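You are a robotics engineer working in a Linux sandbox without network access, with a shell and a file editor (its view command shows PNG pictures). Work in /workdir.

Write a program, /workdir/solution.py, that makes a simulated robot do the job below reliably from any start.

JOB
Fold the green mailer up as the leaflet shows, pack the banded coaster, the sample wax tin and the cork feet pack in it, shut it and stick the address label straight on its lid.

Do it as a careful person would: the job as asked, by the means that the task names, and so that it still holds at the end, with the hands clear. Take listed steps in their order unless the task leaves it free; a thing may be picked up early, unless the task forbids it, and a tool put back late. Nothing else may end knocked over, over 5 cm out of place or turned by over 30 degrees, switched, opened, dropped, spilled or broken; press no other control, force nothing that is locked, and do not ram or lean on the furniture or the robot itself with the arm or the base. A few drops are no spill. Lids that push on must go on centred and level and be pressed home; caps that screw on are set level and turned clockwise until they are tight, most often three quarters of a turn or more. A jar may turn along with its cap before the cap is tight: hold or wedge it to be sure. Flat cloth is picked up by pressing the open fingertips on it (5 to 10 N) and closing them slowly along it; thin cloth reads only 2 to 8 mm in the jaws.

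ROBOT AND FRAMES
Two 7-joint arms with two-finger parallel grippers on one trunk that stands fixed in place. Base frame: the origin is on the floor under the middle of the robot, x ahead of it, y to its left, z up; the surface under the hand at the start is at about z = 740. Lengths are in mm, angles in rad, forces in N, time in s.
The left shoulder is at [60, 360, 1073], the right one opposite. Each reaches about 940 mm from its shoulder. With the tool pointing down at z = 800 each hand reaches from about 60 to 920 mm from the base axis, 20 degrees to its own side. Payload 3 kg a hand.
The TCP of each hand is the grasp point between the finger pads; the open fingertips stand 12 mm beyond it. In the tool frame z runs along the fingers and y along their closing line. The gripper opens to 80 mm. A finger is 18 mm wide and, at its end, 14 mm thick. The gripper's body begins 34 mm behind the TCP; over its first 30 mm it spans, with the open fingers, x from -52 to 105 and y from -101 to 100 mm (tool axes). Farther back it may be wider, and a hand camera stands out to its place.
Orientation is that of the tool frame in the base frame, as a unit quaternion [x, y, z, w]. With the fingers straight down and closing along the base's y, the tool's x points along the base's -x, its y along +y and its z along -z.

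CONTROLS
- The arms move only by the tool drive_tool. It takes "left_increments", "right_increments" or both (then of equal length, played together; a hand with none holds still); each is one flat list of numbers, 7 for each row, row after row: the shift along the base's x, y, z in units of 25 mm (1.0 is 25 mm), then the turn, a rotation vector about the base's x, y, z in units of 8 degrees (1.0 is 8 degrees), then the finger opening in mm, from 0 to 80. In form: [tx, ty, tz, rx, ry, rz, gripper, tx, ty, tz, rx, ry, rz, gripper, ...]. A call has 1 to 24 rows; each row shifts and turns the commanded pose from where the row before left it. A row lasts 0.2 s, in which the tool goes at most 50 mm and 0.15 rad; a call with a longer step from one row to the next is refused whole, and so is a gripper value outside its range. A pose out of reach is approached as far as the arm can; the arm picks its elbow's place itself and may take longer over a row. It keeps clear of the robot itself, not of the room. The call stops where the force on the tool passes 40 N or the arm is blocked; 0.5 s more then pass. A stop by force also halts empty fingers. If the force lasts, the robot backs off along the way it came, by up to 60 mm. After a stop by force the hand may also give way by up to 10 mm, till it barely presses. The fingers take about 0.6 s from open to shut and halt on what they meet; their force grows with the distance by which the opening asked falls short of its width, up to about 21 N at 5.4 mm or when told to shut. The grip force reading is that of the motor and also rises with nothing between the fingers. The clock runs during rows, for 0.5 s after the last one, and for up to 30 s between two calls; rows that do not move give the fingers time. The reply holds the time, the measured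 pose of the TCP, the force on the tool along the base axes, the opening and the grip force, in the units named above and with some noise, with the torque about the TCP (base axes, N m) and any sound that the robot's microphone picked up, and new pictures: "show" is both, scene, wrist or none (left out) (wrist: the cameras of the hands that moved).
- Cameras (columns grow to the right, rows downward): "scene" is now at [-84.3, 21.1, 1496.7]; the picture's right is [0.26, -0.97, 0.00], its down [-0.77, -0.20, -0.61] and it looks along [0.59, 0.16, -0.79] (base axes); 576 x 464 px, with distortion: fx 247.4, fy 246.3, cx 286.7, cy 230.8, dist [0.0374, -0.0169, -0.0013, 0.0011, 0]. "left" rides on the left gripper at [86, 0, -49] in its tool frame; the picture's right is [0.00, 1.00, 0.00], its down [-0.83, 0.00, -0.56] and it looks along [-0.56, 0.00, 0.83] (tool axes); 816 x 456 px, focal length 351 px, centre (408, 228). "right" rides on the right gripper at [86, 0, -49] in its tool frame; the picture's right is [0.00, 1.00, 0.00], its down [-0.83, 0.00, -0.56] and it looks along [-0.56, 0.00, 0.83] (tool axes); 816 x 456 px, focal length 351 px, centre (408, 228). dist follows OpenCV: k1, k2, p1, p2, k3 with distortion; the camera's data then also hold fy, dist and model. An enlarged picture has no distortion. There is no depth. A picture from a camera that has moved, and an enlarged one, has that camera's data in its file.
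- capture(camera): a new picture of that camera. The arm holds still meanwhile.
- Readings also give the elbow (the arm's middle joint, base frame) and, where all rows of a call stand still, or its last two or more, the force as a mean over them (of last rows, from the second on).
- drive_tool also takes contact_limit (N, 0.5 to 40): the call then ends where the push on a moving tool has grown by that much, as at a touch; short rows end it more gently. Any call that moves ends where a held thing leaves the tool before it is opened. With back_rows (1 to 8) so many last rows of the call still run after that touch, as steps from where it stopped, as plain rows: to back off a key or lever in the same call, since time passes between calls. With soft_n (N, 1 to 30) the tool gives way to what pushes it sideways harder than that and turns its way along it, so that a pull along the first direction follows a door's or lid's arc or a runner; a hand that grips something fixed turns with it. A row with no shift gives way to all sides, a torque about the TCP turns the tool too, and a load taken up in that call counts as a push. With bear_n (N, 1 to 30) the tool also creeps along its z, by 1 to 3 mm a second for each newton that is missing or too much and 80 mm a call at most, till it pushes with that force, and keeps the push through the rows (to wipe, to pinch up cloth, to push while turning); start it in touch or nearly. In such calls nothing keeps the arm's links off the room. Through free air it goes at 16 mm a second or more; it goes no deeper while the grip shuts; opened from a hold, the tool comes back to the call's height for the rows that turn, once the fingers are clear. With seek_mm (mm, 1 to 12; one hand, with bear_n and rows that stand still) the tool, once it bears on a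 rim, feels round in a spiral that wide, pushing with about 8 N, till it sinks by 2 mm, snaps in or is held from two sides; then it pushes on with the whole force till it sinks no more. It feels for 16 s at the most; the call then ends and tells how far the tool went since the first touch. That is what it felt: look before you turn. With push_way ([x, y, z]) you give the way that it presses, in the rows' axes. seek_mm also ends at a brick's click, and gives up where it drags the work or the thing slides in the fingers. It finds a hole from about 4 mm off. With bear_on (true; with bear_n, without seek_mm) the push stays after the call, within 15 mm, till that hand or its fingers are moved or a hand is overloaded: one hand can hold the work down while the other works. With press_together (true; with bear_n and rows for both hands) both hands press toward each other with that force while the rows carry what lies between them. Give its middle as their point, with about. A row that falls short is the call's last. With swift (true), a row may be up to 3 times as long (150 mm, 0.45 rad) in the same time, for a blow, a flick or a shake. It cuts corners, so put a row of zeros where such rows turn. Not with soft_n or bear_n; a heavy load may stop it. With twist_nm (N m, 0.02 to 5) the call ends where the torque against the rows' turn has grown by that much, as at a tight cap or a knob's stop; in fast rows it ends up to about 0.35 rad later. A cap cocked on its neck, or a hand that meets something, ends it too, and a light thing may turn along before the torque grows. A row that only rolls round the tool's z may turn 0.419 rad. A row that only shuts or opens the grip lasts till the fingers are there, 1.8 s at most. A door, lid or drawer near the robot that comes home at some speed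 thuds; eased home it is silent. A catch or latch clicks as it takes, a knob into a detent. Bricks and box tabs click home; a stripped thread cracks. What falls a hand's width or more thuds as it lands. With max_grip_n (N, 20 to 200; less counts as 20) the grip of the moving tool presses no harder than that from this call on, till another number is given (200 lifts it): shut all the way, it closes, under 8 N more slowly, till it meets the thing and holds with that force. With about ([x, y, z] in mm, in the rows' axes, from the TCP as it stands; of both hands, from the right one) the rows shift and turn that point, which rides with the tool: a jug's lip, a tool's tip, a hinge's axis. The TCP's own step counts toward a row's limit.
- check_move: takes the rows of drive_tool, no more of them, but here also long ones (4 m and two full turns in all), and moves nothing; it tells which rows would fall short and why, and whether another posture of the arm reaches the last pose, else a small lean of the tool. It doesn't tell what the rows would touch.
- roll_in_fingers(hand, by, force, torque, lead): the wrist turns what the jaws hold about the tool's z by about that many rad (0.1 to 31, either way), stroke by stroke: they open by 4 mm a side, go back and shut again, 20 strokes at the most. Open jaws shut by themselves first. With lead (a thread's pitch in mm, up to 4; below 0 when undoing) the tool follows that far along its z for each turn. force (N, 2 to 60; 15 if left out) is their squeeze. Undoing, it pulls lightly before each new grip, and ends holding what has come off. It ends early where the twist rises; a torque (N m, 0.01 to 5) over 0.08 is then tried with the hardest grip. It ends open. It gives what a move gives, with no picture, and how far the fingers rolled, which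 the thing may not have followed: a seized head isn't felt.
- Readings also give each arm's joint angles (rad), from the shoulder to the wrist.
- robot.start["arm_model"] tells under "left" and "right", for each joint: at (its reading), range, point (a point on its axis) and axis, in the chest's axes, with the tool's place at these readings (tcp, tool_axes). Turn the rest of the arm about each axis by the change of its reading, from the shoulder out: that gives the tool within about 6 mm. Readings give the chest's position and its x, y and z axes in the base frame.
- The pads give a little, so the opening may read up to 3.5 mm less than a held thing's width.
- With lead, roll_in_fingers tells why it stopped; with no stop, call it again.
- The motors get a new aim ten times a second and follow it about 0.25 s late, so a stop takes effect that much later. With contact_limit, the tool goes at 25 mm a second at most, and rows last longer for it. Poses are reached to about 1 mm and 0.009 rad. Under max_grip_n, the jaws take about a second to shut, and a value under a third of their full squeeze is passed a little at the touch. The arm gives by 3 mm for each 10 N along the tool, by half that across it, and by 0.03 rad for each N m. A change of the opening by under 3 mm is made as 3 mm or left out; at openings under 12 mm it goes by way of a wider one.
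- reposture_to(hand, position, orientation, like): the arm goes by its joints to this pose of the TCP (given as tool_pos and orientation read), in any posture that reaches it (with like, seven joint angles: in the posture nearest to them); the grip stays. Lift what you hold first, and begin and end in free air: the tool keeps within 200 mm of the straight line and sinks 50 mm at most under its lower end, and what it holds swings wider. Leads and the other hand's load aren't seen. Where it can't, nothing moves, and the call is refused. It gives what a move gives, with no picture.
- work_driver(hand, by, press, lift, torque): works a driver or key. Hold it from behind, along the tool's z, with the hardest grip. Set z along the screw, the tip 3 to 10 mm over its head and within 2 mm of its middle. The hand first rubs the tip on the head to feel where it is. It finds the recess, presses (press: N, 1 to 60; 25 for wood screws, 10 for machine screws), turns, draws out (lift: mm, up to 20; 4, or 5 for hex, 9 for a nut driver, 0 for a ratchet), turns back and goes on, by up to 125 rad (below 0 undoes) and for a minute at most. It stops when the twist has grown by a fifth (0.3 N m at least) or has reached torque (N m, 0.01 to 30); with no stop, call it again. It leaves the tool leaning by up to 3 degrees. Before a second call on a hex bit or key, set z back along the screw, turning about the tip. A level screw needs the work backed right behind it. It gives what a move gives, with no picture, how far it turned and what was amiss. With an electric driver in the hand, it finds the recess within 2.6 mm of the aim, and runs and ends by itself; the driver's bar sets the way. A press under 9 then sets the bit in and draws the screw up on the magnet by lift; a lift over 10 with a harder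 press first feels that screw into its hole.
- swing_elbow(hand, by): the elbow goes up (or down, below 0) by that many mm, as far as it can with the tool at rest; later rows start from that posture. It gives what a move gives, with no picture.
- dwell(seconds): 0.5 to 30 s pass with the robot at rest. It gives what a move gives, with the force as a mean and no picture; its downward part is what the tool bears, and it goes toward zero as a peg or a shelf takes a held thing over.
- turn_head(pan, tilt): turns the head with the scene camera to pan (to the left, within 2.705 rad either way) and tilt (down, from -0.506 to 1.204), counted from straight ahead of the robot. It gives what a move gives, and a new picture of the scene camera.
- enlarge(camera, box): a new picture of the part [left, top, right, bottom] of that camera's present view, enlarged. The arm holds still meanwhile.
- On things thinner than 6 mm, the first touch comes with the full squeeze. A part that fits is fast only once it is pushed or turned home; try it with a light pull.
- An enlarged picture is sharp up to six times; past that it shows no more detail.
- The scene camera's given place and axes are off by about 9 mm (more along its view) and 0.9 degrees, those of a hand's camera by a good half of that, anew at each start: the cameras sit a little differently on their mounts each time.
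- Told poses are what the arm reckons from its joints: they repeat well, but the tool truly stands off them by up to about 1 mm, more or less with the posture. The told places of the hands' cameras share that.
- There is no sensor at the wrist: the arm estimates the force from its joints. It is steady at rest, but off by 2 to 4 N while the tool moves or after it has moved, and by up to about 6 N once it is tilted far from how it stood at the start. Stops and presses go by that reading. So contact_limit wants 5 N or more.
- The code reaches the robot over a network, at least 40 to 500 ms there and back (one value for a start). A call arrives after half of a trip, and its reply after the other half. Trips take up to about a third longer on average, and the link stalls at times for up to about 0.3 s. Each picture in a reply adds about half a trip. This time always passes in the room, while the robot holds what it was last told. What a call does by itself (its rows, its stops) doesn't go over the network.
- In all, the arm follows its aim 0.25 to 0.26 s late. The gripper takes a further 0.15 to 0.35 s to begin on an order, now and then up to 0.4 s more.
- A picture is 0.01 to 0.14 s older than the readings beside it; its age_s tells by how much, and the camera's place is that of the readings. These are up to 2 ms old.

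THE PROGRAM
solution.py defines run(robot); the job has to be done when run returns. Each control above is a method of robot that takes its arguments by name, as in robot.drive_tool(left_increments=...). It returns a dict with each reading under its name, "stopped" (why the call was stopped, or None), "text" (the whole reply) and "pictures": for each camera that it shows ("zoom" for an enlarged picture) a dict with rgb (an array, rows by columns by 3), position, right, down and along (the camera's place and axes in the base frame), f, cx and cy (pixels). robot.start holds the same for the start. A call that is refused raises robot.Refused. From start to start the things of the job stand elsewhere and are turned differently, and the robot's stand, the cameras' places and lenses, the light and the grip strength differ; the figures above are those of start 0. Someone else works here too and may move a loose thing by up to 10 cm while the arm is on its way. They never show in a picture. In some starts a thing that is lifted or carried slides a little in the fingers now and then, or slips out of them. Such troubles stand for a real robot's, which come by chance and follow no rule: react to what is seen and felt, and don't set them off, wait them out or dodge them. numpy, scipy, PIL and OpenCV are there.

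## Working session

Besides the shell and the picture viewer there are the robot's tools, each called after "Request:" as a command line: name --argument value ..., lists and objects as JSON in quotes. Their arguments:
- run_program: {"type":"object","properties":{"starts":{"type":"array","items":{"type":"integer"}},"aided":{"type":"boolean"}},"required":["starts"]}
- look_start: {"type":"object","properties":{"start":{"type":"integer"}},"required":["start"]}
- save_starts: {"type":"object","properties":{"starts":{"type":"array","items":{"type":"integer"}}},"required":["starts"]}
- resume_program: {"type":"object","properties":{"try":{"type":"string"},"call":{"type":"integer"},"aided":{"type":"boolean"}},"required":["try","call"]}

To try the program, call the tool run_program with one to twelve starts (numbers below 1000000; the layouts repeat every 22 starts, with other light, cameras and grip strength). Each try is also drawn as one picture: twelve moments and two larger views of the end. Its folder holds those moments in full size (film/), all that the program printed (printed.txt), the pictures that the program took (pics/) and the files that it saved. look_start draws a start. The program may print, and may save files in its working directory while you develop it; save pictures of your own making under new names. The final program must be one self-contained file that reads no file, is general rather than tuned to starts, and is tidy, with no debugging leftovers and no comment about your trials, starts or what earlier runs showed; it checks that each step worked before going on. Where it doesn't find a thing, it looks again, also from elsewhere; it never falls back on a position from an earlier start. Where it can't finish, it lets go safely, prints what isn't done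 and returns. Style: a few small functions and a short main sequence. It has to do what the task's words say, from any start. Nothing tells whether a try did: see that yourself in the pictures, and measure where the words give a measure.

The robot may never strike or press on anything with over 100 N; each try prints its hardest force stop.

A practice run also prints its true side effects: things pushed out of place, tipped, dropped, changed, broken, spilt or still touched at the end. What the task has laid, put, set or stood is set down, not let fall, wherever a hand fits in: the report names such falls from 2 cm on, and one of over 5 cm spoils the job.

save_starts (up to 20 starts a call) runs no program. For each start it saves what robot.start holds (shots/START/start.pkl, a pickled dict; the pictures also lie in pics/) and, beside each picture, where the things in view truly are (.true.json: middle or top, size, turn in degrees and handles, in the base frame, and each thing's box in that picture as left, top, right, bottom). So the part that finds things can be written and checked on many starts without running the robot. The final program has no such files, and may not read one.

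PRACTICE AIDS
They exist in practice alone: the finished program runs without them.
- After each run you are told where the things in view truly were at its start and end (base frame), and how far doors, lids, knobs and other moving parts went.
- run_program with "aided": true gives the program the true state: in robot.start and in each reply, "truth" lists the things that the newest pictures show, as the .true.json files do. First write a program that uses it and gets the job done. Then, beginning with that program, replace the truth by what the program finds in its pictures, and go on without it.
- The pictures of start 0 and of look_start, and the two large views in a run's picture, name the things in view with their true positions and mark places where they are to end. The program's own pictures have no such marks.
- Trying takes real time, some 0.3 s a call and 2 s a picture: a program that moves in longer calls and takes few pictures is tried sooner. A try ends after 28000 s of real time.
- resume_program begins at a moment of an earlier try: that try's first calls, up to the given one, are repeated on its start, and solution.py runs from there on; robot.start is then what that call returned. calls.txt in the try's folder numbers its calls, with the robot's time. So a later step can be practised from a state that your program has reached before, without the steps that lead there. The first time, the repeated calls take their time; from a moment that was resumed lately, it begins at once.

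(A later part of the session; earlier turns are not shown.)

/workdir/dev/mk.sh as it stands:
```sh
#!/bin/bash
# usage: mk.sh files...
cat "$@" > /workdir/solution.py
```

```bash
cd /workdir && cat src/c_steps.py
```

```text
# ---------------------------------------------------------------- front and back wall

BACK_CREASE = vec(0, 63.8, 1.45)
LID_CREASE = vec(0, 63.8, 69.35)


def edge_pose(box, tilt, push, dip=87, height=0.8, opening=70):
    """The near fingertip against the blank's front edge, with the base tilted about its back crease."""
    edge = BACK_CREASE - (194 - push) * along(tilt) + (45, 0, height)
    return box.tip(edge + opening / 2 * along(dip - 90), along(dip), OUT, opening)


def wall_pose(box, tilt, dip, slide=0, height=0, opening=0):
    """The grip on the front wall, with the base tilted about its back crease."""
    crease = BACK_CREASE - 127.6 * along(tilt) + (45, slide, height)
    return box.pose(crease - 57 * along(dip), along(dip), OUT, opening)


def roll_poses(box):
    return [edge_pose(box, 0, 0), wall_pose(box, 45, 58), wall_pose(box, 137, 115, -35), wall_pose(box, 0, 121)]


def pin_pose(box, height):
    """The other hand's shut fingers over the lid, leaning out of the way."""
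    if box.side == LEFT:
        return box.on(RIGHT).tip((-30, 156, 9 + height), lean(40), (-1, 0, 0), 0)
    return box.on(LEFT).tip((0, 150, 9 + height), rot(UP, -45) @ along(120), (-1, -1, 0), 0)


def feel_edge(rig, box, pushes, dip, height, give):
    """Push on till the edge springs the finger open; gives how far that took."""
    for push in pushes:
        rig.press(box.side, 6, [edge_pose(box, 0, push, dip, height)], 3)
        if rig.width(box.side) > 70 + give:
            return push
    raise Snag('the front edge was not felt')


def seize_front(rig, box):
    """Lever the front edge off the table, once to set the crease and once to get a finger under it."""
    side = box.side
    rig.enter(-side, [pin_pose(box, 11), pin_pose(box, 0)])
    rig.enter(side, [edge_pose(box, 0, -6, height=20)] + roll_poses(box))
    rig.together({-side: [pin_pose(box, 0)], side: [edge_pose(box, 0, -6)]}, 4)
    rig.press(-side, 27, STILL * 3, bear_on=True)
    rig.press(side, 6, STILL * 3)
    push = first = feel_edge(rig, box, np.arange(1, 12, 1.2), 87, 0.8, 0.75) + 1
    for tilt in (1.5, 5, 11, 18, 26, 34):
        rig.go(side, [edge_pose(box, tilt, push)], 8)
        if rig.width(side) < 70.12:
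            break
        push += np.clip((71.1 - rig.width(side)) * 2, -0.5, 1.5)
    rig.go(side, [edge_pose(box, tilt - 4, push - 6), edge_pose(box, tilt - 6, -25)], 11)
    rig.aim[side] = rig.pose(side)
    rig.go(side, [edge_pose(box, 0, -16, 72, 25)], 20)
    rig.go(side, [edge_pose(box, 0, -14, 72, 5)], 8)
    rig.press(side, 5, STILL * 3)
    push = feel_edge(rig, box, first + np.arange(-1, 12, 1.5), 72, 5, 0.5)
    arc = (5, 0.5, 72), (12, 1.5, 70), (20, 3, 64), (28, 5, 58), (36, 8, 56), (42, 12, 56)
    rig.go(side, [edge_pose(box, tilt, push + more, dip, 5) for tilt, more, dip in arc], 8)
    rig.go(side, [edge_pose(box, 42, push + 12, 56, 5, 40), wall_pose(box, 47, 58, opening=40)], 5)
    grip_card(rig, side)


def grip_card(rig, side):
    rig.go(side, [fingers(0)])
    if not 1.2 < rig.width(side) < 4.5:
        raise Snag('the %s hand has missed the card' % HAND[side])


def roll_over(rig, box):
    """Swing the base over the back wall and back again, then overbend the front wall."""
    side, slide = box.side, -35
    rig.go(side, [wall_pose(box, 60, 66, 2), wall_pose(box, 75, 80, 2)], 11)
    position = pin_pose(box, 60)[0] + box.on(-side).axes @ (40, 12, 0)
    rig.go(-side, [(position, None, None), (position + box.on(-side).axes @ (70, 0, 120), None, None)])
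    rig.park(-side)
    rig.go(side, [wall_pose(box, 78, 97, slide, 1)], 11)
    rig.press(side, 10)
    over = (90, 101), (102, 106), (114, 111), (126, 115)
    rig.press(side, 10, [wall_pose(box, tilt, dip, slide) for tilt, dip in over], 6)
    for _ in range(3):
        position, tool = rig.aim[side] = rig.pose(side)
        crease = box.local(position + 57 * tool[:, 2])
        tilt = 180 - np.degrees(np.arcsin(min(1, (crease[2] - 1) / 127.6)))
        slide = crease[1] - 63.8 + 127.6 * cos(tilt)
        if tilt > 134:
            break
        rig.press(side, 10, [wall_pose(box, 137, 115, slide)] + STILL * 3, 6)
    rig.press(side, 10, STILL * 20)
    rig.aim[side] = rig.pose(side)
    back = ((122, 112, slide, 3), (105, 100, slide, 6), (90, 85, slide / 2, 8), (75, 78, 0, 6),
            (55, 80, 0, 3), (35, 85, 0, 2), (15, 90, 0, 0), (0, 90, 0, -1))
    rig.go(side, [wall_pose(box, *point) for point in back], 11)
    rig.go(side, [wall_pose(box, 0, 121, 0, -1)] + STILL * 20, 8)
    rig.go(side, [wall_pose(box, 0, 100), wall_pose(box, 0, 72), fingers(56)] + STILL, 15)
    rig.go(side, [box.pose((45, -63.8, 0) - 150 * along(72), along(72), OUT)], 15)


def raise_walls(rig, eyes):
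    box = eyes.box.on(RIGHT if rig.cost(RIGHT, roll_poses(eyes.box)) < 8 else LEFT)
    seize_front(rig, box)
    roll_over(rig, box)
    rig.park(box.side)
    eyes.locate(front=67, back=64)


# ---------------------------------------------------------------- side walls

def hold_pose(box, angle, opening=0, height=0, u=64):
    """The grip on the front wall, which stands at this angle."""
    return box.pose((u, -63.8, 1.45) - (50 + height) * along(angle), along(angle), OUT, opening)


def hold_front(rig, box, angle, u=64):
    way = [hold_pose(box, angle, 50, height, u) for height in (90, 0)]
    rig.enter(box.side, way)
    rig.go(box.side, way[1:], 20)
    grip_card(rig, box.side)


def free_front(rig, box, angle, u=64):
    rig.go(box.side, [fingers(44)] + STILL)
    rig.go(box.side, [hold_pose(box, angle, 44, 90, u)], 20)


def ear_pose(box, end, wall, angle, reach, outward, backward, turn, height=0):
    """The shut fingers behind an ear of the back (end 1) or front (end -1) wall."""
    up, inward = vec(0, end * cos(wall), sin(wall)), vec(0, -end * sin(wall), cos(wall))
    ear = vec(cos(angle), 0, 0) + inward * sin(angle)
    behind = vec(sin(angle), 0, 0) - inward * cos(angle)
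    z = -unit(vec(np.tan(np.radians(outward)), np.tan(np.radians(backward)), 1))
    point = (99.8, end * 63.8, 1.45) + (39 - 3 * end) * up + reach * ear + (14.5 + end / 2) * behind
    return box.tip(point - height * z, z, (cos(turn), -sin(turn), 0), 0)


def crease_ear(rig, side, way, back):
    rig.go(side, way, 12)
    rig.wait(4)
    rig.go(side, back, 20)


def crease_ears(rig, box, wall):
    """Overbend both ears of this side, so that they stay about square; wall is the back wall's angle."""
    def front(angle, reach=45, height=0):
        return ear_pose(box, -1, 88, angle, reach, 20, 0, 30, height)

    def back(angle, reach=46, outward=20, backward=-5, turn=60, height=0):
        return ear_pose(box, 1, wall, angle, reach, outward, backward, turn, height)

    side, behind = box.side, ear_pose(box, 1, wall - 6, -25, 52, 27, -15, 0)
    fore = [front(-12, 38)] + [front(angle) for angle in (15, 40, 65, 90, 115, 135, 149)]
    around = [box.pose((195, 10, 130), lean(27), OUT, 0)]
    around += [(behind[0] + box.axes @ shift, *behind[1:]) for shift in ((42, 0, 50), (38, 0, 0), (20, 0, 0))]
    aft = [back(0, 52, 27, -15, 0), back(30, 52, 27, -15, 10), back(60, 50, 22, -12, 35), back(90, 48, 20, -8, 55),
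           back(120), back(138), back(154)]
    rig.enter(side, [front(-12, 38, 100)] + fore + around + aft)
    crease_ear(rig, side, fore, [front(120), front(90), front(65), front(65, height=70)])
    rig.go(side, around[:3])
    crease_ear(rig, side, around[3:] + aft, [back(130), back(100), back(65), back(65, height=80)])


def inner_pose(box, u, z, outward, opening):
    """The inner fingertip at (u, z); it keeps to the front of a flap that points at the leaflet."""
    shy = np.interp(u, (130, 210), (0, 27)) * np.interp(box.yaw, (-75, -65), (0, box.side == RIGHT))
    point = vec(u, -5 - shy, z) + (opening / 2 + 7) * lean(outward - 90)
    return box.tip(point, lean(outward), FRONT, opening)


def flap_pose(box, angle, outward, under=14, into=1.5):
    """The shut fingers under the free edge of the side flap, which is raised by this angle."""
    flap = lean(-90 - angle)
    edge = (103.2, 0, 1.45) + 139 * flap + 1.45 * lean(-angle)
    point = edge + under * (lean(outward) if angle + outward < 90 else -flap) + (7 - into) * lean(outward - 90)
    return inner_pose(box, point[0], point[2], outward, 0)


def roll_poses_side(box):
    """The inner finger leads the inner wall over the ears and down."""
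    arc = (25, 20, 40), (50, 20, 70), (75, 20, 70), (95, 15, 66), (115, 8, 58), (130, 0, 52)
    return [inner_pose(box, 100 - 48 * sin(angle) + 5 * cos(angle), 72 + 48 * cos(angle) + 5 * sin(angle), *hand)
            for angle, *hand in arc]


def straddle_pose(box, opening, z, outward=0):
    """The fingers on both faces of the double wall."""
    return box.tip((104.7 - max(opening, 9.5) / 2, 0, z), lean(outward), FRONT, opening)


def tip_up(rig, box, angle, pivot, front):
    rig.go(-box.side, [hold_pose(box.tipped(angle * k / 3, pivot).on(-box.side), front) for k in (1, 2, 3)], 10)
    return box.tipped(angle, pivot)


def lift_flap(rig, box, tilt, pivot, front):
    """Get under the flap of the tipped box and raise it while the holder sets the box down."""
    side, tipped = box.side, box.tipped(tilt, pivot)
    stages = [(box.tipped(tilt * share, pivot), angle, outward + tilt * share) for share, angle, outward in
              ((1, 0, 12), (1, 12, 15), (0.75, 28, 15), (0.4, 46, 15), (0, 65, 15), (0, 76, 15), (0, 84, 15), (0, 91, 15))]
    poses = [flap_pose(frame, angle, outward, 16, 3) for frame, angle, outward in stages]
    beside = [flap_pose(tipped, 0, tilt + 8, -70, -10), flap_pose(tipped, 0, tilt + 8, 24, -12)]
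    rig.enter(side, beside + poses + roll_poses_side(box))
    rig.go(side, beside[1:], 20)
    for (frame, _, _), pose in zip(stages, poses):
        rig.together({side: [pose], -side: [hold_pose(frame.on(-side), front)]}, 8)


def roll_wall(rig, box):
    side = box.side
    rig.go(side, roll_poses_side(box), 10)
    rig.go(side, [straddle_pose(box, opening, max(29, opening - 4)) for opening in range(48, 19, -4)], 5)


def lock_wall(rig, box):
    """Pinch the double wall, rock it till its tabs find their slots, and press it home."""
    side = box.side
    rig.go(side, [straddle_pose(box, 14, 29, -3), straddle_pose(box, 7.5, 29, 2), straddle_pose(box, 7.5, 29, 8)],
           5, turn=0.04)
    rig.go(side, [straddle_pose(box, 7.5, 29, outward) for outward in (-6, 8, 0)], turn=0.06)
    rig.press(side, 29, STILL * 14)
    rig.press(side, 29, [fingers(14)] + STILL * 10)
    rig.go(side, [fingers(26)] + STILL + [box.tip((99, 0, 110), DOWN, FRONT, 26)], 15)


def ear_edge_pose(box, slant, height=0):
    """The shut fingers on the sloped top edge of the back ear, with the back wall leaning out by slant."""
    point = (98 + 0.4 * slant, 54.8 + 55.2 * sin(slant) - 48 * cos(slant),
             1.45 + 55.2 * cos(slant) + 48 * sin(slant) + height)
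    return box.tip(point, lean(-3), FRONT, 0)


def span_pose(box, shift=0, height=0, tilt=16, opening=80):
    """Open fingers on the top edges of both ears of this side."""
    point = (106, 22 + shift, 59.5 + height) - (opening / 2 + 14) * along(-tilt)
    return box.tip(point, along(90 - tilt), OUT, opening)


def stand_walls(rig, eyes, side):
    """Bring front and back wall upright by their ears, and leave the other hand holding them so."""
    box = eyes.box.on(side)
    way = [ear_edge_pose(box, slant) for slant in (24, 18, 12, 6, 0, -2)]
    rig.enter(side, [ear_edge_pose(box, 24, 90)] + way + [flap_pose(box, 40, 8)] + roll_poses_side(box))
    rig.go(side, [ear_edge_pose(box, 24, 12)], 20)
    rig.go(side, way, 5)
    rig.press(side, 27, bear_on=True)
    box = eyes.locate(back=90).on(side)
    other = box.on(-side)
    rig.enter(-side, [span_pose(other, -30, 70), span_pose(other)])
    rig.go(-side, [span_pose(other, -30, 22)], 10)
    rig.go(-side, [span_pose(other, -12, 20), span_pose(other, -2, 12), span_pose(other, 0, 3)], 6)
    rig.press(-side, 22)
    rig.press(-side, 22, [span_pose(other, 0, 3, 7, 75)] + STILL * 4, 2, bear_on=True)
    rig.go(side, [box.tip((105, 0, 150), DOWN, FRONT, 0)], 20)


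def prepare_side(rig, eyes, side, flap):
    """Crease the ears of this side, and its flap too if asked, while the other hand tips the box."""
    hold_front(rig, eyes.box.on(-side), 78)
    box = eyes.locate(front=78).on(side)
    crease_ears(rig, tip_up(rig, box, 22, -172, 78), 72)
    if flap:
        lift_flap(rig, box, 22, -172, 78)
        rig.wait(3)
        rig.go(side, [inner_pose(box, u, z, 15, 0) for u, z in ((135, 120), (180, 105), (215, 160))], 20)
    else:
        rig.rise(side)
        rig.go(-side, [hold_pose(box.on(-side), 78)], 10)
    free_front(rig, box.on(-side), 78)
    rig.park(side)
    eyes.locate(side, front=67, front_ear=87, back_ear=87, outer=44 * flap)


def first_wall(rig, eyes, side):
    stand_walls(rig, eyes, side)
    box = eyes.locate(front=88, back=92).on(side)
    rig.go(side, [inner_pose(box, 242, 150, 8, 0), inner_pose(box, 238, 74, 8, 0)], 20)
    rig.go(side, [flap_pose(box, 40, 8)], 8)
    rig.go(side, [flap_pose(box, angle, min(15, angle / 4)) for angle in (50, 65, 75, 82, 90)], 12)
    rig.press(-side, 5, bear_on=True)
    box = eyes.locate(side, outer=90).on(side)
    roll_wall(rig, box)
    rig.aim[-side] = rig.pose(-side)
    rig.go(-side, [span_pose(box.on(-side), -6, 15), span_pose(box.on(-side), -20, 70)], 8)
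    lock_wall(rig, box)
    rig.park(side)
    eyes.locate(side, front=87, back=88, front_ear=90, back_ear=90, top=90, inner=90)


def second_wall(rig, eyes, side):
    hold_front(rig, eyes.box.on(-side), 87)
    box = eyes.locate().on(side)
    tip_up(rig, box, 26, -104.7, 87)
    lift_flap(rig, box, 26, -104.7, 87)
    box = eyes.locate(side, outer=90).on(side)
    roll_wall(rig, box)
    lock_wall(rig, box)
    free_front(rig, box.on(-side), 87)
    rig.park(side)
    rig.park(-side)
    eyes.locate(side, front=89, back=90, front_ear=90, back_ear=90, top=90, inner=90)


# ---------------------------------------------------------------- packing

def pick_pose(rig, place, height, opening):
    """The way to take a thing from above, closing along its yaw, that suits the left arm best."""
    options = []
    for pitch in (0, 12, 24):
        for camera in (-1, 1):
            tool = place.turn @ axes(DOWN, vec(0, camera, 0)) @ rot(FRONT, pitch)
            pose = place.at((0, 0, height)), tool, opening
            options.append((rig.cost(LEFT, [raised(pose, 200), pose]) + 0.2 * pitch + (tool[0, 0] > 0), pitch, pose))
        cost, pitch, pose = min(options, key=lambda option: option[0])
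        if cost < 7 + 0.2 * pitch:
            break
    return pose, pitch


def pick(rig, eyes, name, height, width):
    """Take a thing with the left hand; gives the tool's axes in the thing's frame."""
    place = eyes.find(name)
    pose, _ = pick_pose(rig, place, height, min(80, width + 36))
    rig.enter(LEFT, [raised(pose, 70), pose])
    rig.go(LEFT, [pose], 20)
    rig.go(LEFT, [fingers(0)])
    if not width - 5 < rig.width(LEFT) < width + 3:
        raise Snag('the %s is not in the fingers' % name)
    rig.go(LEFT, [raised(pose, 25, 0)], 10)
    rig.go(LEFT, [raised(pose, 180, 0)], 25)
    return place.turn.T @ pose[1]


def pack_coaster(rig, eyes):
    """Stand it on the floor, leaning, and let it down on one finger, printed side up."""
    grip = pick(rig, eyes, 'coaster', 91, 12)
    side = RIGHT if grip[1, 0] < 0 else LEFT
    box, foot = eyes.box.on(side), vec(52, 0, 2.9)
    pitch = np.degrees(np.arcsin(grip[2, 0]))

    def held(angle, height=0):
        point = foot + 87 * lean(180 - (90 - angle)) + 6 * lean(180 + angle) + (0, 0, height)
        position, tool, _ = box.pose(point, lean(angle - 90), FRONT)
        return position, tool @ rot(FRONT, -pitch), 0

    def propped(angle, outward, depth):
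        z = lean(-outward)
        return box.tip(foot + 95 * lean(90 + angle) + depth * z + 40 * lean(-90 - outward), z, FRONT, 80)

    lower = [propped(42, 18, 16), propped(36, 10, 16), propped(30, 4, 16), propped(24, 0, 15), propped(18, 0, 7)]
    away = lower[-1][0] - 10 * box.axes[:, 0], *lower[-1][1:]
    rig.enter(LEFT, [held(80, 180), held(66)] + lower)
    rig.go(LEFT, [held(70, 40), held(66, 8)], 15)
    rig.go(LEFT, [held(66)], 4)
    rig.go(LEFT, [fingers(opening) for opening in (18, 26, 34, 42, 50, 58, 66, 74, 80)])
    rig.go(LEFT, lower + [away], 3)
    rig.go(LEFT, [raised(away, 150)], 20)
    return side


def pack_flat(rig, eyes, name, width, side, spot, outward):
    grip = pick(rig, eyes, name, 17, width)
    z = lean(outward)
    position, tool, _ = eyes.box.on(side).pose(spot + vec(0, 0, 2 + width / 2 * sin(abs(outward))) - 17 * z, z, FRONT)
    pose = position, tool @ rot(FRONT, -np.degrees(np.arcsin(grip[2, 0]))), 0
    rig.enter(LEFT, [raised(pose, 20), pose])
    rig.go(LEFT, [pose], 8)
    rig.go(LEFT, [fingers(width + 10)] + STILL + [raised(pose, 150, width + 10)], 20)


# ---------------------------------------------------------------- the lid

def wing_pose(box, angle, reach, opening, away=0):
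    """From the side: the front fingertip behind the lid's wing, which is folded by this angle."""
    point = vec(92.2 + reach * cos(angle) + 1.5 * sin(angle) + 4.5, 63.8 - reach * sin(angle) + 1.5 * cos(angle), 125)
    point[1] += opening / 2 + 14 * np.clip((105 - angle) / 30, 0, 1)
    return box.tip(point - away * lean(60), lean(60), (1, 0, -1), opening)


def crease_wing(rig, box):
    """Sweep the wing round against the lid and pinch it there, so that it stays square."""
    sweep = [wing_pose(box, *point) for point in
             ((-27, 46, 20), (0, 40, 20), (25, 40, 20), (50, 40, 40), (75, 38, 60), (100, 36, 70), (120, 34, 70))]
    pinch = [wing_pose(box, angle, -21 / cos(angle), 3 - 21 * sin(angle) / cos(angle)) for angle in (130, 140, 150)]
    rig.enter(box.side, sweep)
    rig.go(box.side, sweep[1:], 10)
    rig.go(box.side, pinch[:2] + [raised(pinch[2], 0, 9.5)] + STILL * 3, 6)
    rig.wait(4)
    rig.go(box.side, [sweep[-1], wing_pose(box, 90, 36, 70), wing_pose(box, 90, 36, 70, 60)], 15)


def tuck_pose(box, lid, tuck, opening=0, away=0):
    """The grip on the tuck flap; lid is the lid's angle over the shut box."""
    point = LID_CREASE + (58, 0, 0) - 124.4 * along(lid) - (35 + away) * along(lid - tuck)
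    return box.pose(point, along(lid - tuck), OUT, opening)


def crease_tuck(rig, box):
    bend = [tuck_pose(box, 90 + 2.5 * k, 17.5 * k) for k in range(1, 7)]
    rig.enter(box.side, [tuck_pose(box, 90, 0, 40, 100), tuck_pose(box, 90, 0, 40)] + bend)
    rig.go(box.side, [tuck_pose(box, 90, 0, 40)], 20)
    grip_card(rig, box.side)
    rig.go(box.side, bend, 12)
    rig.wait(2)
    rig.go(box.side, [tuck_pose(box, 98, 75), tuck_pose(box, 90, 55), fingers(50)] + STILL
           + [tuck_pose(box, 90, 55, 50, 90)], 20)


def vee_pose(box, lid, tuck, dip, depth, slack=0):
    """The crease between lid and tuck flap wedged this deep between the fingertips."""
    rear, fore = dip - lid, lid - tuck + 180 - dip
    back, front = (depth * sin(rear) + 1.45) / cos(rear) + slack, (depth * sin(fore) + 1.45) / cos(fore)
    point = LID_CREASE - 124.4 * along(lid) + depth * along(dip) + (back - front) / 2 * along(dip - 90)
    return box.tip(point, along(dip), OUT, min(80, back + front))


def shut_lid(rig, box):
    """Keep the tuck flap folded under while the lid swings down, then push the lid home."""
    def over(shift, height, dip):
        return box.tip(LID_CREASE + (0, shift, 124.4 + height) + 37 * along(dip - 90), along(dip), OUT, 60)

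    def push(lid, dip, opening):
        point = LID_CREASE - 90 * along(lid) + 1.5 * along(lid - 90) - opening / 2 * along(dip - 90)
        return box.tip(point, along(dip), OUT, opening)

    side = box.side
    near = [over(-40, 55, 90), over(-42, 20, 90), over(-45, 0, 98)]
    swing = [vee_pose(box, 90, 104, 110, 20, 6), vee_pose(box, 88, 114, 113, 27)]
    swing += [vee_pose(box, lid, 123, lid + 25, 31) for lid in np.linspace(86, 21, 8)]
    rig.enter(side, near + swing)
    rig.go(side, near, 12)
    rig.go(side, swing, 8)
    rig.go(side, [push(21, 62, swing[-1][2]), push(19, 76, 50), push(17, 90, 60)], 5)
    rig.go(side, [push(1, 90, 60)], 4)
    rig.press(side, 12)
    rig.go(side, [push(30, 90, 60)], 6)


def crease_lid(rig, eyes, side, tuck):
    """Crease this side's wing, and the tuck flap too if asked, while the other hand holds the box."""
    hold_front(rig, eyes.box.on(-side), 90, 75)
    box = eyes.locate()
    if not tuck:
        x, y = box.origin[:2]
        box = Frame.flat(max(x, 405), min(max(y + 65, 70), eyes.find('coaster').origin[1] - 175), -93)
        rig.go(-side, [hold_pose(box.on(-side), 90, u=75)], 15)
        eyes.box = box
        box = eyes.locate()
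    box = box.on(side)
    crease_wing(rig, box)
    if tuck:
        crease_tuck(rig, box)
    rig.park(side)
    if tuck:
        x, y = box.origin[:2]
        box = eyes.box = Frame.flat(max(x, 470), max(y - 110, 20), -88)
        rig.go(-side, [hold_pose(box.on(-side), 90, u=75)], 15)
    rig.go(-side, [fingers(36)] + STILL)
    rig.go(-side, [box.on(-side).tip((75, v, z), DOWN, OUT) for v, z in ((-64, 73), (-124, 78))], 20)
    rig.park(-side)
    eyes.locate(side, wing=93, tuck=56 * tuck)


# ---------------------------------------------------------------- the label

def pinch_pose(frame, point, dip, opening, away=0):
    """From the left front, with the jaws closing on the faces of a sheet that dips along v."""
    skew = rot(along(dip - 90), -30)
    return frame.tip(point - away * skew @ along(dip), skew @ along(dip), skew @ OUT, opening)


def take_label(rig, eyes):
    label = eyes.find('label')

    def pinch(opening, away=0, height=0):
        return pinch_pose(label, vec(0, -45 + min(8, height / 6), 80 + height), 38, opening, away)

    rig.enter(LEFT, [pinch(36, 40), pinch(36)])
    rig.go(LEFT, [pinch(36)], 10)
    rig.go(LEFT, [fingers(0)] + STILL)
    rig.go(LEFT, [pinch(0, 0, 15), pinch(0, 0, 50)], 6)
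    rig.go(LEFT, [pinch(0, 0, 150)], 15)


def lay_label(rig, box):
    """Touch the far end down at the back of the lid, lay the rest toward the front and let go."""
    def held(slope, height=0, opening=0, back=0):
        chord = 102 - max(0, 46 - slope) ** 2 / 400
        return pinch_pose(box, (20, 57 - back, 69 + height) - chord * along(slope), 52, opening)

    def finger(height):
        return box.tip((35, 40, 69 + height), (-0.6, -0.3, -1), OUT, 0)

    rig.enter(LEFT, [held(59, 10), held(12)])
    rig.go(LEFT, [held(slope) for slope in (59, 54, 46, 36, 26, 18, 13)], 5)
    rig.enter(RIGHT, [finger(10)])
    rig.press(RIGHT, 6, bear_on=True)
    rig.go(LEFT, [held(13, 0, 6), held(13, 5, 16)] + STILL + [held(13, 5, 16, 35)], 3)
    rig.park(LEFT)
    rig.park(RIGHT)


def smooth_label(rig, box):
    def dab(v, height):
        return box.tip((20, v, 68 + height), DOWN, FRONT, 24)

    rig.enter(RIGHT, [dab(48, 10), dab(-48, 10)])
    for v in np.linspace(48, -48, 7):
        rig.aim[RIGHT] = rig.pose(RIGHT)
        rig.go(RIGHT, [raised(rig.aim[RIGHT] + (24,), 8), dab(v, 8), dab(v, 2)], 10)
        rig.press(RIGHT, 8)
    rig.park(RIGHT)


def run(robot):
    rig = Rig(robot)
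    rig.park(LEFT)
    rig.park(RIGHT)
    eyes = Eyes(rig)
    raise_walls(rig, eyes)
    prepare_side(rig, eyes, LEFT, False)
    prepare_side(rig, eyes, RIGHT, True)
    first_wall(rig, eyes, RIGHT)
    second_wall(rig, eyes, LEFT)
    side = pack_coaster(rig, eyes)
    pack_flat(rig, eyes, 'tin', 44, side, (25, 0, 15), -6)
    pack_flat(rig, eyes, 'cork', 36, side, (-58, 0, 7), 12)
    rig.park(LEFT)
    eyes.locate()
    crease_lid(rig, eyes, LEFT, False)
    crease_lid(rig, eyes, RIGHT, True)
    shut_lid(rig, eyes.box.on(RIGHT))
    rig.park(RIGHT)
    eyes.locate(lid=91, tuck=89)
    take_label(rig, eyes)
    lay_label(rig, eyes.box)
    smooth_label(rig, eyes.locate())
```

```bash
cd /workdir && cat src/truth_eyes.py src/hook.py mk.sh mock.sh log.sh
```

```text
class Eyes:
    def __init__(self, rig):
        self.rig = rig; self.box = None; self.locate()
    def locate(self, side=RIGHT, **angles):
        DEV.shots(self, side, angles)
        b = DEV.true_box(self.box)
        if b is not None and not (DEV.mock and self.box): self.box = b
        return self.box
    def find(self, name):
        DEV.snap('scene')
        t = DEV.things[dict(coaster='coaster stand', tin='sample wax tin', cork='cork feet pack', label='address label')[name]]
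        yaw = dict(coaster=t['yaw'], tin=-90, cork=(t['yaw'] + 90) % 180 - 180, label=t['yaw'])[name]
        return Frame.flat(*t['centre'][:2], yaw)




import sys, pickle, os
from PIL import Image
np.set_printoptions(precision=1, suppress=True, linewidth=200)
class Dev:
    """stands between the program and the robot: logs, keeps truth and pictures"""
    def __init__(s, robot):
        s.robot = robot; s.Refused = robot.Refused; s.mock = getattr(robot, 'mock', 0) is True; s.calls = 0; s.n = 0; s.things = {}; s.views = []; s.zs = 0; s.box = None
        s.log = open('log.txt', 'w', buffering=1); sys.stdout = s.log
        s.start = robot.start
        if 'time' not in s.start: s.start = dict(robot.dwell(seconds=0.5)); s.calls = 1
        s.start = dict(s.start, arm_model=robot.start.get('arm_model') or ARM_MODEL); s.r = s.start; s.note(s.start)
    def note(s, r):
        s.n += 1
        if 'time' in r: s.r = r
        for x in r.get('truth') or []: s.things[x['name'].replace('green mailer ', '')] = dict(x, t=s.n)
    def where(s):
        f = sys._getframe(2); out = []
        while f and f.f_code.co_name not in ('run', '_run', 'main'):
            if 'self' not in f.f_locals and 's' not in f.f_locals and f.f_code.co_name not in ('attempt', '<lambda>', 'work'): out.append((f.f_code.co_name, f.f_lineno - f.f_code.co_firstlineno))
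            f = f.f_back
        return out
    def __getattr__(s, name):
        def call(**kw):
            w = s.where(); tag = '/'.join(n for n, _ in w[::-1][:2]) + (':%d' % w[::-1][:2][-1][1] if w else '')
            if s.mock: s.robot.tag = tag
            try: r = getattr(s.robot, name)(**kw)
            except s.Refused as e: print('REFUSED', tag, name, str(e)[:120], np.round(kw.get('like', 0), 2).tolist()); raise
            s.calls += 1; s.note(r)
            if name in ('drive_tool', 'reposture_to'):
                extra = [l[:170] for l in r['text'].split('\n') if l and not l.startswith(('time', 'left_', 'right_', 'chest', 'head', 'left joints', 'right joints', 'stops so', 'truth'))]
                if extra: print('#%d NOTE' % s.calls, tag, extra)
                if not s.mock:
                    k = s.calls; watch = name == 'drive_tool' and (r['stopped'] or any(n in WATCH for n, _ in w))
                    if watch: s.snap('scene')
                    print('%s%d' % ('#' if watch else '~', k), tag, s.line(watch), '\t', r['left_joint angles'], r['right_joint angles'])
                    if watch and (r['stopped'] or any(n in ZOOM or '%s:%d' % (n, l) in ZOOM for n, l in w)): s.zoom(tag)
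            return r
        return call
    def line(s, truth=True):
        r = s.r; M = s.box.turn if s.box else np.eye(3); out = ''
        if truth:
            t = s.things.get('green mailer', {})
            out = '| ' + s.angles() + ' | %s %s %s%s' % ([int(x) for x in t.get('centre', [])], t.get('yaw'), t.get('tilt'), '' if t.get('t') == s.n else '?')
        return out + ''.join(' %s %s %s' % (h[0].upper(), (M.T @ r[h + '_contact_force']).round().astype(int), r[h + '_grip_width']) for h in HAND.values())
    def angles(s):
        T = s.things
        for w, k in (('back wall', 'left back ear'), ('back wall', 'right back ear'), ('front wall', 'left front ear'), ('front wall', 'right front ear')):
            e = T.get(k)
            if e and e['t'] == s.n and T.get(w, {}).get('t') != s.n and T['green mailer']['tilt'] < 2:
                a = vec(*e['axis']); a *= np.sign(a[2]); a = rot(UP, -T['green mailer']['yaw']) @ a; T[w] = dict(now=np.degrees(np.arctan2(a[2], a[1] * (1 if 'back' in w else -1))), t=s.n)
        return ' '.join(''.join(w[0] for w in k.split()).upper() + '=%.0f' % v['now'] for k, v in sorted(T.items()) if 'now' in v and v['t'] == s.n and abs(v['now']) > 1.5)
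    def snap(s, cam, box=None):
        r = s.robot.enlarge(camera=cam, box=box) if box else s.robot.capture(camera=cam); s.calls += 1; s.note(r)
        if cam == 'scene' and not box: s.scene = r['pictures'][cam]
        return r['pictures']['zoom' if box else cam]
    def window(s, half):
        p = s.scene; d = vec(*s.things['green mailer']['centre']) + (30, 0, 50) - p['position']; z = d @ p['along']
        x, y = p['cx'] + p['f'] * (d @ p['right']) / z, p['cy'] + p['f'] * (d @ p['down']) / z
        return [int(x - half * 1.24), int(y - half), int(x + half * 1.24), int(y + half)]
    def zoom(s, name):
        im = s.snap('scene', s.window(75))['rgb'].copy(); s.zs += 1; cv2.putText(im, name, (5, 22), 0, 0.6, (255, 255, 0), 2); Image.fromarray(im).save('z%02d.png' % s.zs)
    def shots(s, eyes, side, angles):
        if s.mock: return
        w = s.where(); k = s.calls; n0 = s.n; pics = {}
        for h in HAND.values():
            if s.r[h + '_tool_pos'][2] < 1000: pics[h] = s.snap(h)
        s.snap('scene'); text = s.line(); pics['zoom'] = s.snap('scene', s.window(80)); s.fresh = n0
        print('@%d' % k, '/'.join(n for n, _ in w[::-1][:2]), text)
        s.views.append(dict(call=k, where=w, side=side, angles=angles, r={a: b for a, b in s.r.items() if a not in ('pictures', 'truth', 'text')}, things={a: b for a, b in s.things.items() if b['t'] > n0},
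            pics={a: dict(b, rgb=cv2.imencode('.png', b['rgb'])[1]) for a, b in pics.items()}))
        pickle.dump(s.views, open('views.pkl', 'wb'))
    def true_box(s, prior):
        T = {k: v for k, v in s.things.items() if s.mock or v['t'] > s.fresh}; A = []; B = []; t = T.get('green mailer'); yaw = t['yaw'] if t else None
        if t and t['tilt'] < 3: A.append((0, 0)); B.append(t['centre'][:2])
        for k, a in {'left outer wall': (-103.2, 0), 'right outer wall': (103.2, 0), 'front wall': (0, -63.8), 'back wall': (0, 63.8)}.items():
            if 'pivot' in T.get(k, {}): A.append(a); B.append(T[k]['pivot'][:2])
        if len(A) < 2 and yaw is None or not A: print('NO BOX'); return None
        A = np.array(A, float); B = np.array(B, float); a = A - A.mean(0); b = B - B.mean(0)
        if len(A) > 1:
            y = np.degrees(np.arctan2((a[:, 0] * b[:, 1] - a[:, 1] * b[:, 0]).sum(), (a * b).sum())); yaw = y if yaw is None else np.clip(y, yaw - 0.5, yaw + 0.5)
        s.box = Frame.flat(*(B.mean(0) - rot(UP, yaw)[:2, :2] @ A.mean(0)), yaw)
        return s.box
_run = run
def run(robot):
    global DEV
    DEV = Dev(robot)
    try: (main if 'main' in globals() else _run)(DEV)
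    except Snag as e:
        print('SNAG', e)
        if not DEV.mock: DEV.snap('scene'); print(DEV.line()); DEV.zoom('snag')
WATCH = ZOOM = ()
ARM_MODEL={'left': {'at': [0.02251, -0.51714, -0.01833, 2.57995, -0.01012, 1.07896, 0.01187], 'range': [[-2.86234, 2.86234], [-1.72788, 1.72788], [-2.86234, 2.86234], [0.10472, 3.03687], [-2.86234, 2.86234], [-0.57596, 3.12414], [-3.64774, 2.07694]], 'point': [[60.0, 360.0, 0.0], [60.0, 360.0, 0.0], [-96.2, 363.5, 274.7], [-24.5, 363.4, 315.5], [352.9, 359.9, 206.8], [352.9, 359.9, 206.8], [440.9, 358.9, 99.7]], 'axis': [[0.0, 0.0, -1.0], [0.0225, 0.9997, 0.0], [0.4942, -0.0111, -0.8693], [0.0066, 0.9999, -0.009], [-0.8813, 0.0101, 0.4724], [0.0113, 0.9999, -0.0001], [0.0001, 0.0001, 1.0]], 'slides': [False, False, False, False, False, False, False], 'tcp': [440.9, 358.9, -0.3], 'tool_axes': [[-1.0, -0.0005, 0.0001], [-0.0005, 1.0, -0.0001], [-0.0001, -0.0001, -1.0]]}, 'right': {'at': [0.40823, 0.44733, 0.08133, 1.41564, -0.03665, 1.28002, 0.49236], 'range': [[-2.86234, 2.86234], [-1.72788, 1.72788], [-2.86234, 2.86234], [0.10472, 3.03687], [-2.86234, 2.86234], [-0.57596, 3.12414], [-3.64774, 2.07694]], 'point': [[60.0, -360.0, 0.0], [60.0, -360.0, 0.0], [185.4, -305.7, 284.9], [250.8, -270.1, 249.3], [597.3, -87.8, 218.3], [597.3, -87.8, 218.3], [674.9, -46.2, 111.3]], 'axis': [[0.0, 0.0, 1.0], [-0.3971, 0.9178, 0.0], [0.397, 0.1717, 0.9016], [-0.4629, 0.8857, 0.0351], [0.8444, 0.4527, -0.2866], [-0.4725, 0.8813, 0.0], [0.0, 0.0, -1.0]], 'slides': [False, False, False, False, False, False, False], 'tcp': [674.9, -46.2, 11.3], 'tool_axes': [[-1.0, 0.0002, 0.0], [0.0002, 1.0, 0.0], [0.0, 0.0, -1.0]]}}
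#!/bin/bash
# usage: mk.sh eyes-file [extra files]   (dev build)
cd /workdir/src; e=$1; shift; cat a_base.py $e c_steps.py hook.py "$@" > /workdir/solution.py
#!/bin/bash
python3 /workdir/dev/mock.py ${1:-all} $2 | sed -E 's/prepare_side/prep/g; s/raise_walls/rw/g; s/first_wall/w1/g; s/second_wall/w2/g; s/crease_/c_/g' | grep -v '^$'
#!/bin/bash
# log.sh [n-th last runs] [width] [pattern]
for d in $(ls -d /workdir/runs/* | tail -${1:-1}); do echo $d; grep -v '^~' $d/log.txt | cut -f1 | grep -E "${3:-.}" | sed -E 's/prepare_side/prep/g; s/raise_walls/rw/g; s/first_wall/w1/g; s/second_wall/w2/g; s/crease_/c_/g' | cut -c1-${2:-200}; done
```

```bash
cd /workdir && cat dev/st.py; grep -n "def tipped" -A8 dev/lib1.py; ./log.sh 1 200
```

```text
def lean(a): return (-sin(a),0,-cos(a))
def fw_hold(h,fw=88,grip=0,up=0,u=64,a=0):
    Q=rot((-1,0,0),fw-90); z=Q@V(*lean(a))
    return h.pose(V(u,-63.8,1.45)+Q@V(0,0,50)-up*z,z,Q@V(*OUT),grip)
def take_fw(g,h,fw=78):
    g.go({h.side:[fw_hold(h,fw,50,90)]}); g.elbow(h.side); g.go({h.side:[fw_hold(h,fw,50),fw_hold(h,fw,0)]},step=20)
def leave_fw(g,h,fw=78):
    g.go({h.side:[(None,None,44),(None,),(None,),fw_hold(h,fw,44,90)]},step=20)
def park(h): return h.pose((240,-30,260),DN,(1,-1,0))
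def tip_up(g,h,rho,u=-172,fw=78): g.go({-h.side:[fw_hold(h.tipped(rho*k/3,u).on(-h.side),fw) for k in (1,2,3)]},step=10)
def ears(g,b,S,st):
    tip_up(g,b.on(S),(7,14,22)); h=b.on(S).tipped(22); st('tipped','tipped')
    F=lambda th,r=45,up=0: earpose(h,88,th,42,r,20,0,30,-1,14,up)
    g.go({S:[F(-12,38,100)]}); g.elbow(S); g.go({S:[F(-12,38)]+[F(t) for t in (15,40,65,90,115,135,149)]},step=12); st('F149','F149'); g.note(g.robot.dwell(seconds=4))
    g.go({S:[F(t) for t in (120,90,65)]+[F(65,up=70)]},step=20); st('rel')
    B=lambda th,psi,a,bk,r,up=0,wall=72: earpose(h,wall,th,36,r,a,bk,psi,1,15,up)
    p=B(-25,0,27,-15,52,wall=66); out=lambda du,dz=0: (p[0]+h.A@V(du,0,dz),p[1],0)
    g.go({S:[h.pose((195,10,130),lean(27),OUT),out(42,50),out(38)]}); g.elbow(S); g.go({S:[out(20)]},step=12); st('behind','behind')
    for a in ((0,0,27,-15,52),(30,10,27,-15,52),(60,35,22,-12,50),(90,55,20,-8,48),(120,60,20,-5,46),(138,60,20,-5,46),(154,60,20,-5,46)):
        g.go({S:[B(*a)]},step=12)
    st('B152','B152')
    g.note(g.robot.dwell(seconds=4))
    g.go({S:[B(t,60,20,-5,46) for t in (130,100,65)]+[B(65,60,20,-5,46,80)]},step=20); st('rel','ears')
def flap_up(g,b,S,st,piv=-172):
    h=b.on(S); hold=lambda r: fw_hold(h.tipped(r,piv).on(-S))
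    def tip(rho,ow,d=120,a=15,w=0): return inner(h,(h.A.T@(h.tipped(rho,piv).at(103.2+d*cos(ow)+9*sin(ow),0,1.5+d*sin(ow)-9*cos(ow))-h.c))[::2],a,w,-5)
    g.go({S:[inner(h,(215,230),8,0,-5),inner(h,(245,200),8,0,-5)]}); g.elbow(S)
    g.go({S:[inner(h,(238,132),15,0,-5)]},step=15); st('by','by')
    for rho,ow in ((22,5),(21,20),(16,35),(8,50),(0,65),(0,80),(0,90)):
        g.go({S:[tip(rho,ow)],-S:[hold(rho)]},step=12)
    st('flap90')
def ear_edge(s,d):
    """(v,z) of the back ear's sloped top edge, s from its crease, with the wall leaning out by d"""
    h=62-0.52*(s-35); return V(63.8+h*sin(d)-s*cos(d),1.45+h*cos(d)+s*sin(d))
PUSH=dict(push_way=[0,0,-1])
def press_ear(g,h,st):
    S=h.side; at=lambda d,up=0: h.tip((98+d*0.4,ear_edge(48,d)[0]-9,ear_edge(48,d)[1]+up),lean(-3),FRONT,0)
    g.go({S:[at(24,90)]}); g.elbow(S); g.go({S:[at(24,12)]},step=20); g.go({S:[at(d) for d in (24,18,12,6,0,-2)]},step=5); st('carried')
    g.go({S:STILL*8},bear_n=27,bear_on=True,**PUSH); st('pressed')
def span(h,dv=0,up=0,t=16,w=80,u=106):
    """outer edge of the back fingertip on the back ear's slope"""
    y=V(0,cos(t),sin(t)); return h.tip(V(u,22+dv,59.5+up)-(w/2+14)*y,(0,sin(t),-cos(t)),OUT,w)
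def hold_walls(g,o,st):
    S=o.side
    g.go({S:[span(o,-30,70)]}); g.elbow(S); g.go({S:[span(o,-30,22)]},step=10); g.go({S:[span(o,-12,20),span(o,-2,12),span(o,0,3)]},step=6); st('span')
    g.go({S:STILL*8},bear_n=22,**PUSH); st('both')
    g.go({S:[span(o,0,3,7,75)]+STILL*4},step=2,bear_n=22,bear_on=True,**PUSH); st('lid back','lid back')
def flap_tip(h,ow,a,low=14,into=1.5):
    z=V(-sin(a),-cos(a)); y=V(cos(a),-sin(a)); e=V(cos(ow),sin(ow)); n=V(sin(ow),-cos(ow)); E=V(103.2,1.45)+139*e+1.45*n
    return inner(h,E+low*(z if ow+a<90 else -e)+(7-into)*y,a,0,-5)
def lift_flap(g,h,st,piv,rho,fw):
    """from the tipped box; ends with the box flat and the flap upright"""
    S=h.side; T=lambda r: h.tipped(r,piv)
    g.go({S:[flap_tip(T(rho),0,rho+8,-70,-10)]}); g.elbow(S); g.go({S:[flap_tip(T(rho),0,rho+8,24,-12)]},step=20); st('by','by')
    for r,ow,a in ((rho,0,12),(rho,12,15),(rho*.75,28,15),(rho*.4,46,15),(0,65,15),(0,76,15),(0,84,15),(0,91,15)):
        g.go({S:[flap_tip(T(r),ow,a+r,16,3)],-S:[fw_hold(T(r).on(-S),fw)]},step=8); st(ow)
def roll_wall(g,h,st,midway=lambda:0):
    S=h.side
    def roll(phi,a,w): return inner(h,(100-48*sin(phi)+5*cos(phi),72+48*cos(phi)+5*sin(phi)),a,w,-5)
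    for a in ((25,20,40),(50,20,70),(75,20,70),(95,15,66),(115,8,58),(130,0,52)):
        g.go({S:[roll(*a)]},step=10); st(a[0])
    P=lambda w,z,a=0: h.tip((104.7-max(w,9.5)/2,0,z),lean(a),FRONT,w)
    g.go({S:[P(48,44),P(44,40),P(40,36),P(36,32),P(32,30),P(28,29),P(24,29),P(20,29)]},step=5); st('w20')
    midway()
    g.go({S:[P(7.5,30)]+STILL*4},step=5); st('w7')
    g.go({S:STILL*14},bear_n=29,**PUSH); st('f')
    g.go({S:[(None,None,14)]+STILL*10},bear_n=29,**PUSH); st('f14')
    g.go({S:[(None,None,26),(None,),h.tip((99,0,110),DN,FRONT,26)]},step=15); st('off','off')
def edge(b,phi,press,incl=87,dz=0.8,d=0,o=70,U=45):
    z=along(incl); n=V(0,sin(incl),cos(incl)); E=BH-(194-press)*along(phi)+V(U,0,dz)
    return b.pose(E+(d-12)*z+o/2*n,z,OUT,o)
def lift(g,h,st):
    S=h.side; o=h.on(-S); z=rot(UP,-45)@along(120); x=V(-1,-1,0); hand=HAND[S]
    g.home(-S,o.tip((220,100,220),DN,(1,-1,0),0)); g.home(S,edge(h,0,-6,dz=150))
    g.go({S:[edge(h,0,-6,dz=20)],-S:[o.tip((20,170,80),z,x,0),o.tip((0,150,20),z,x,0)]}); g.go({-S:[o.tip((0,150,9),z,x,0)],S:[edge(h,0,-6)]},step=4)
    g.go({-S:STILL*3},bear_n=27,bear_on=True,**PUSH)
    g.go({S:STILL*3},bear_n=6,**PUSH)
    p=1
    while p<12:
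        g.go({S:[edge(h,0,p)]},step=1.5,bear_n=6,**PUSH)
        if g.width(hand)>70.75: break
        p+=1.2
    st('push %.1f'%p); p+=1; p0=p; ws=[]
    for a in (1.5,5,11,18,26,34):
        g.go({S:[edge(h,a,p)]},step=8); ws.append(g.width(hand))
        if g.width(hand)<70.12: break
        p+=np.clip((71.1-g.width(hand))*2,-0.5,1.5)
    st('top %s'%ws)
    g.go({S:[edge(h,a-4,p-6),edge(h,a-6,-25)]},step=11); st('rel')
    T=lambda phi,p,incl,dz=0: edge(h,phi,p,incl,dz)
    g.cmd[hand]=g.pose(hand)
    g.go({S:[T(0,-16,72,25)]},step=20); g.go({S:[T(0,-14,72,5)]},step=8); g.go({S:STILL*3},bear_n=5,**PUSH)
    p=p0-1
    while p<p0+12:
        g.go({S:[T(0,p,72,5)]},step=3,bear_n=5,**PUSH)
        if g.width(hand)>70.5: break
        p+=1.5
    st('push %.1f'%p)
    g.go({S:[T(a,p+dp,i,5) for a,dp,i in ((5,0.5,72),(12,1.5,70),(20,3,64),(28,5,58),(36,8,56),(42,12,56))]},step=8)
    g.go({S:[edge(h,42,p+12,56,5,o=40),wall_grip(h,45,58,47,40)]},step=5); st('in')
    g.go({S:[(None,None,0)]}); st('grip')
def roll_over(g,h,st):
    S=h.side; o=h.on(-S); z=rot(UP,-45)@along(120); x=V(-1,-1,0); U=45; down=dict(bear_n=10,**PUSH); hand=HAND[S]
    W=lambda t,i,dv=0,dz=0: wall_grip(h,U,i,t,dv=dv,dz=dz)
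    g.go({S:[W(60,66,2),W(75,80,2)]},step=11)
    g.go({-S:[o.tip((30,175,80),z,x),o.tip((280,150,220),DN,(1,-1,0))]}); st('off')
    dv=-35; g.go({S:[W(78,97,dv,1)]},step=11)
    g.go({S:STILL*8},**down); st('pin')
    g.go({S:[W(t,i,dv) for t,i in ((90,101),(102,106),(114,111),(126,115))]},step=6,**down)
    for _ in range(3):
        p,R=g.cmd[hand]=g.pose(hand); F=h.A.T@(p+57*R[:,2]-h.c); t=180-np.degrees(np.arcsin(min(1,(F[2]-1)/127.6))); dv=F[1]-63.8+127.6*cos(t); st('t=%.0f dv=%.0f'%(t,dv))
        if t>134: break
        g.go({S:[W(137,115,dv)]+STILL*3},step=6,**down)
    g.go({S:STILL*20},**down); st('limit'); g.cmd[hand]=g.pose(hand)
    g.go({S:[W(122,112,dv,3),W(105,100,dv,6),W(90,85,dv/2,8),W(75,78,0,6)]},step=11); st(75)
    g.go({S:[W(55,80,0,3),W(35,85,0,2),W(15,90,0,0),W(0,90,0,-1)]},step=11); st('down')
    g.go({S:[W(0,105,0,-1),W(0,121,0,-1)]+STILL*20},step=8); st('FW120')
    g.go({S:[W(0,100),W(0,72),(None,None,56),(None,),h.pose(V(45,-63.8,0)-150*along(72),along(72),OUT)]},step=15); st('free')
116:    def tipped(s,rho,u=-172):
117-        Q=rot(-s.side*s.M[:,1],rho); p=s.at(u,0,0); return Box(p+Q@(s.c-p),s.yaw,s.side,Q@s.M)
118-    def at(s,*p): return s.c+s.A@V(*p)
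119-    def pose(s,p,z,x,grip=None): return s.at(*p),frame(s.A@V(*z),s.A@V(*x)),grip
120-    def tip(s,p,z,x,grip=None): return s.pose(V(*p)-12*unit(z),z,x,grip)
121-def true_box(g):
122-    t=g.things['green mailer']; n=t['t']
123-    A=[(0,0)]; B=[t['centre'][:2]]
124-    for k,a in {'left outer wall':(-103.2,0),'right outer wall':(103.2,0),'front wall':(0,-63.8),'back wall':(0,63.8)}.items():
/workdir/runs/099_start1
@3  |  | [410, 85, 741] -99.0 0 L [0 0 0] 80.0 R [0 2 2] 80.0
@50 rw |  | [408, 83, 741] -99.0 0 L [ 0 -1 -1] 0.0 R [-1  0  1] 55.6
@56 prep | BW=61 FW=76 | [410, 82, 742] -99.0 0 L [-1  0  0] 0.0 R [-1 -1  2] 2.2
@74 prep | BW=65 FW=63 | [404, 82, 741] -99.0 0 L [-1  0 -1] 0.0 R [-1  0  3] 44.2
@81 prep | BW=63 FW=78 LBE=69 | [405, 84, 742] -99.0 0 L [-1 -2  0] 2.7 R [1 0 2] 44.2
#86 NOTE prep/tip_up:1 ['stopped in row 1 (left hand): the force on the tool passed its limit at 40 N (the readings are from after the stop); the commanded pose is now the measured one']
#86 prep/tip_up:1 | BW=63 FW=78 LBE=69 | [405, 84, 742] -99.0 0 L [ 0 -1  0] 2.6 R [0 0 2] 44.2 
SNAG a move was stopped: stopped in row 1 (left hand): the force on the tool passed its limit at 40 N (the readings are from after the stop); the commanded pose is now the measured one
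| BW=63 FW=78 LBE=69 | [405, 84, 742] -99.0 0 L [ 0 -1  0] 2.6 R [0 0 2] 44.2
```

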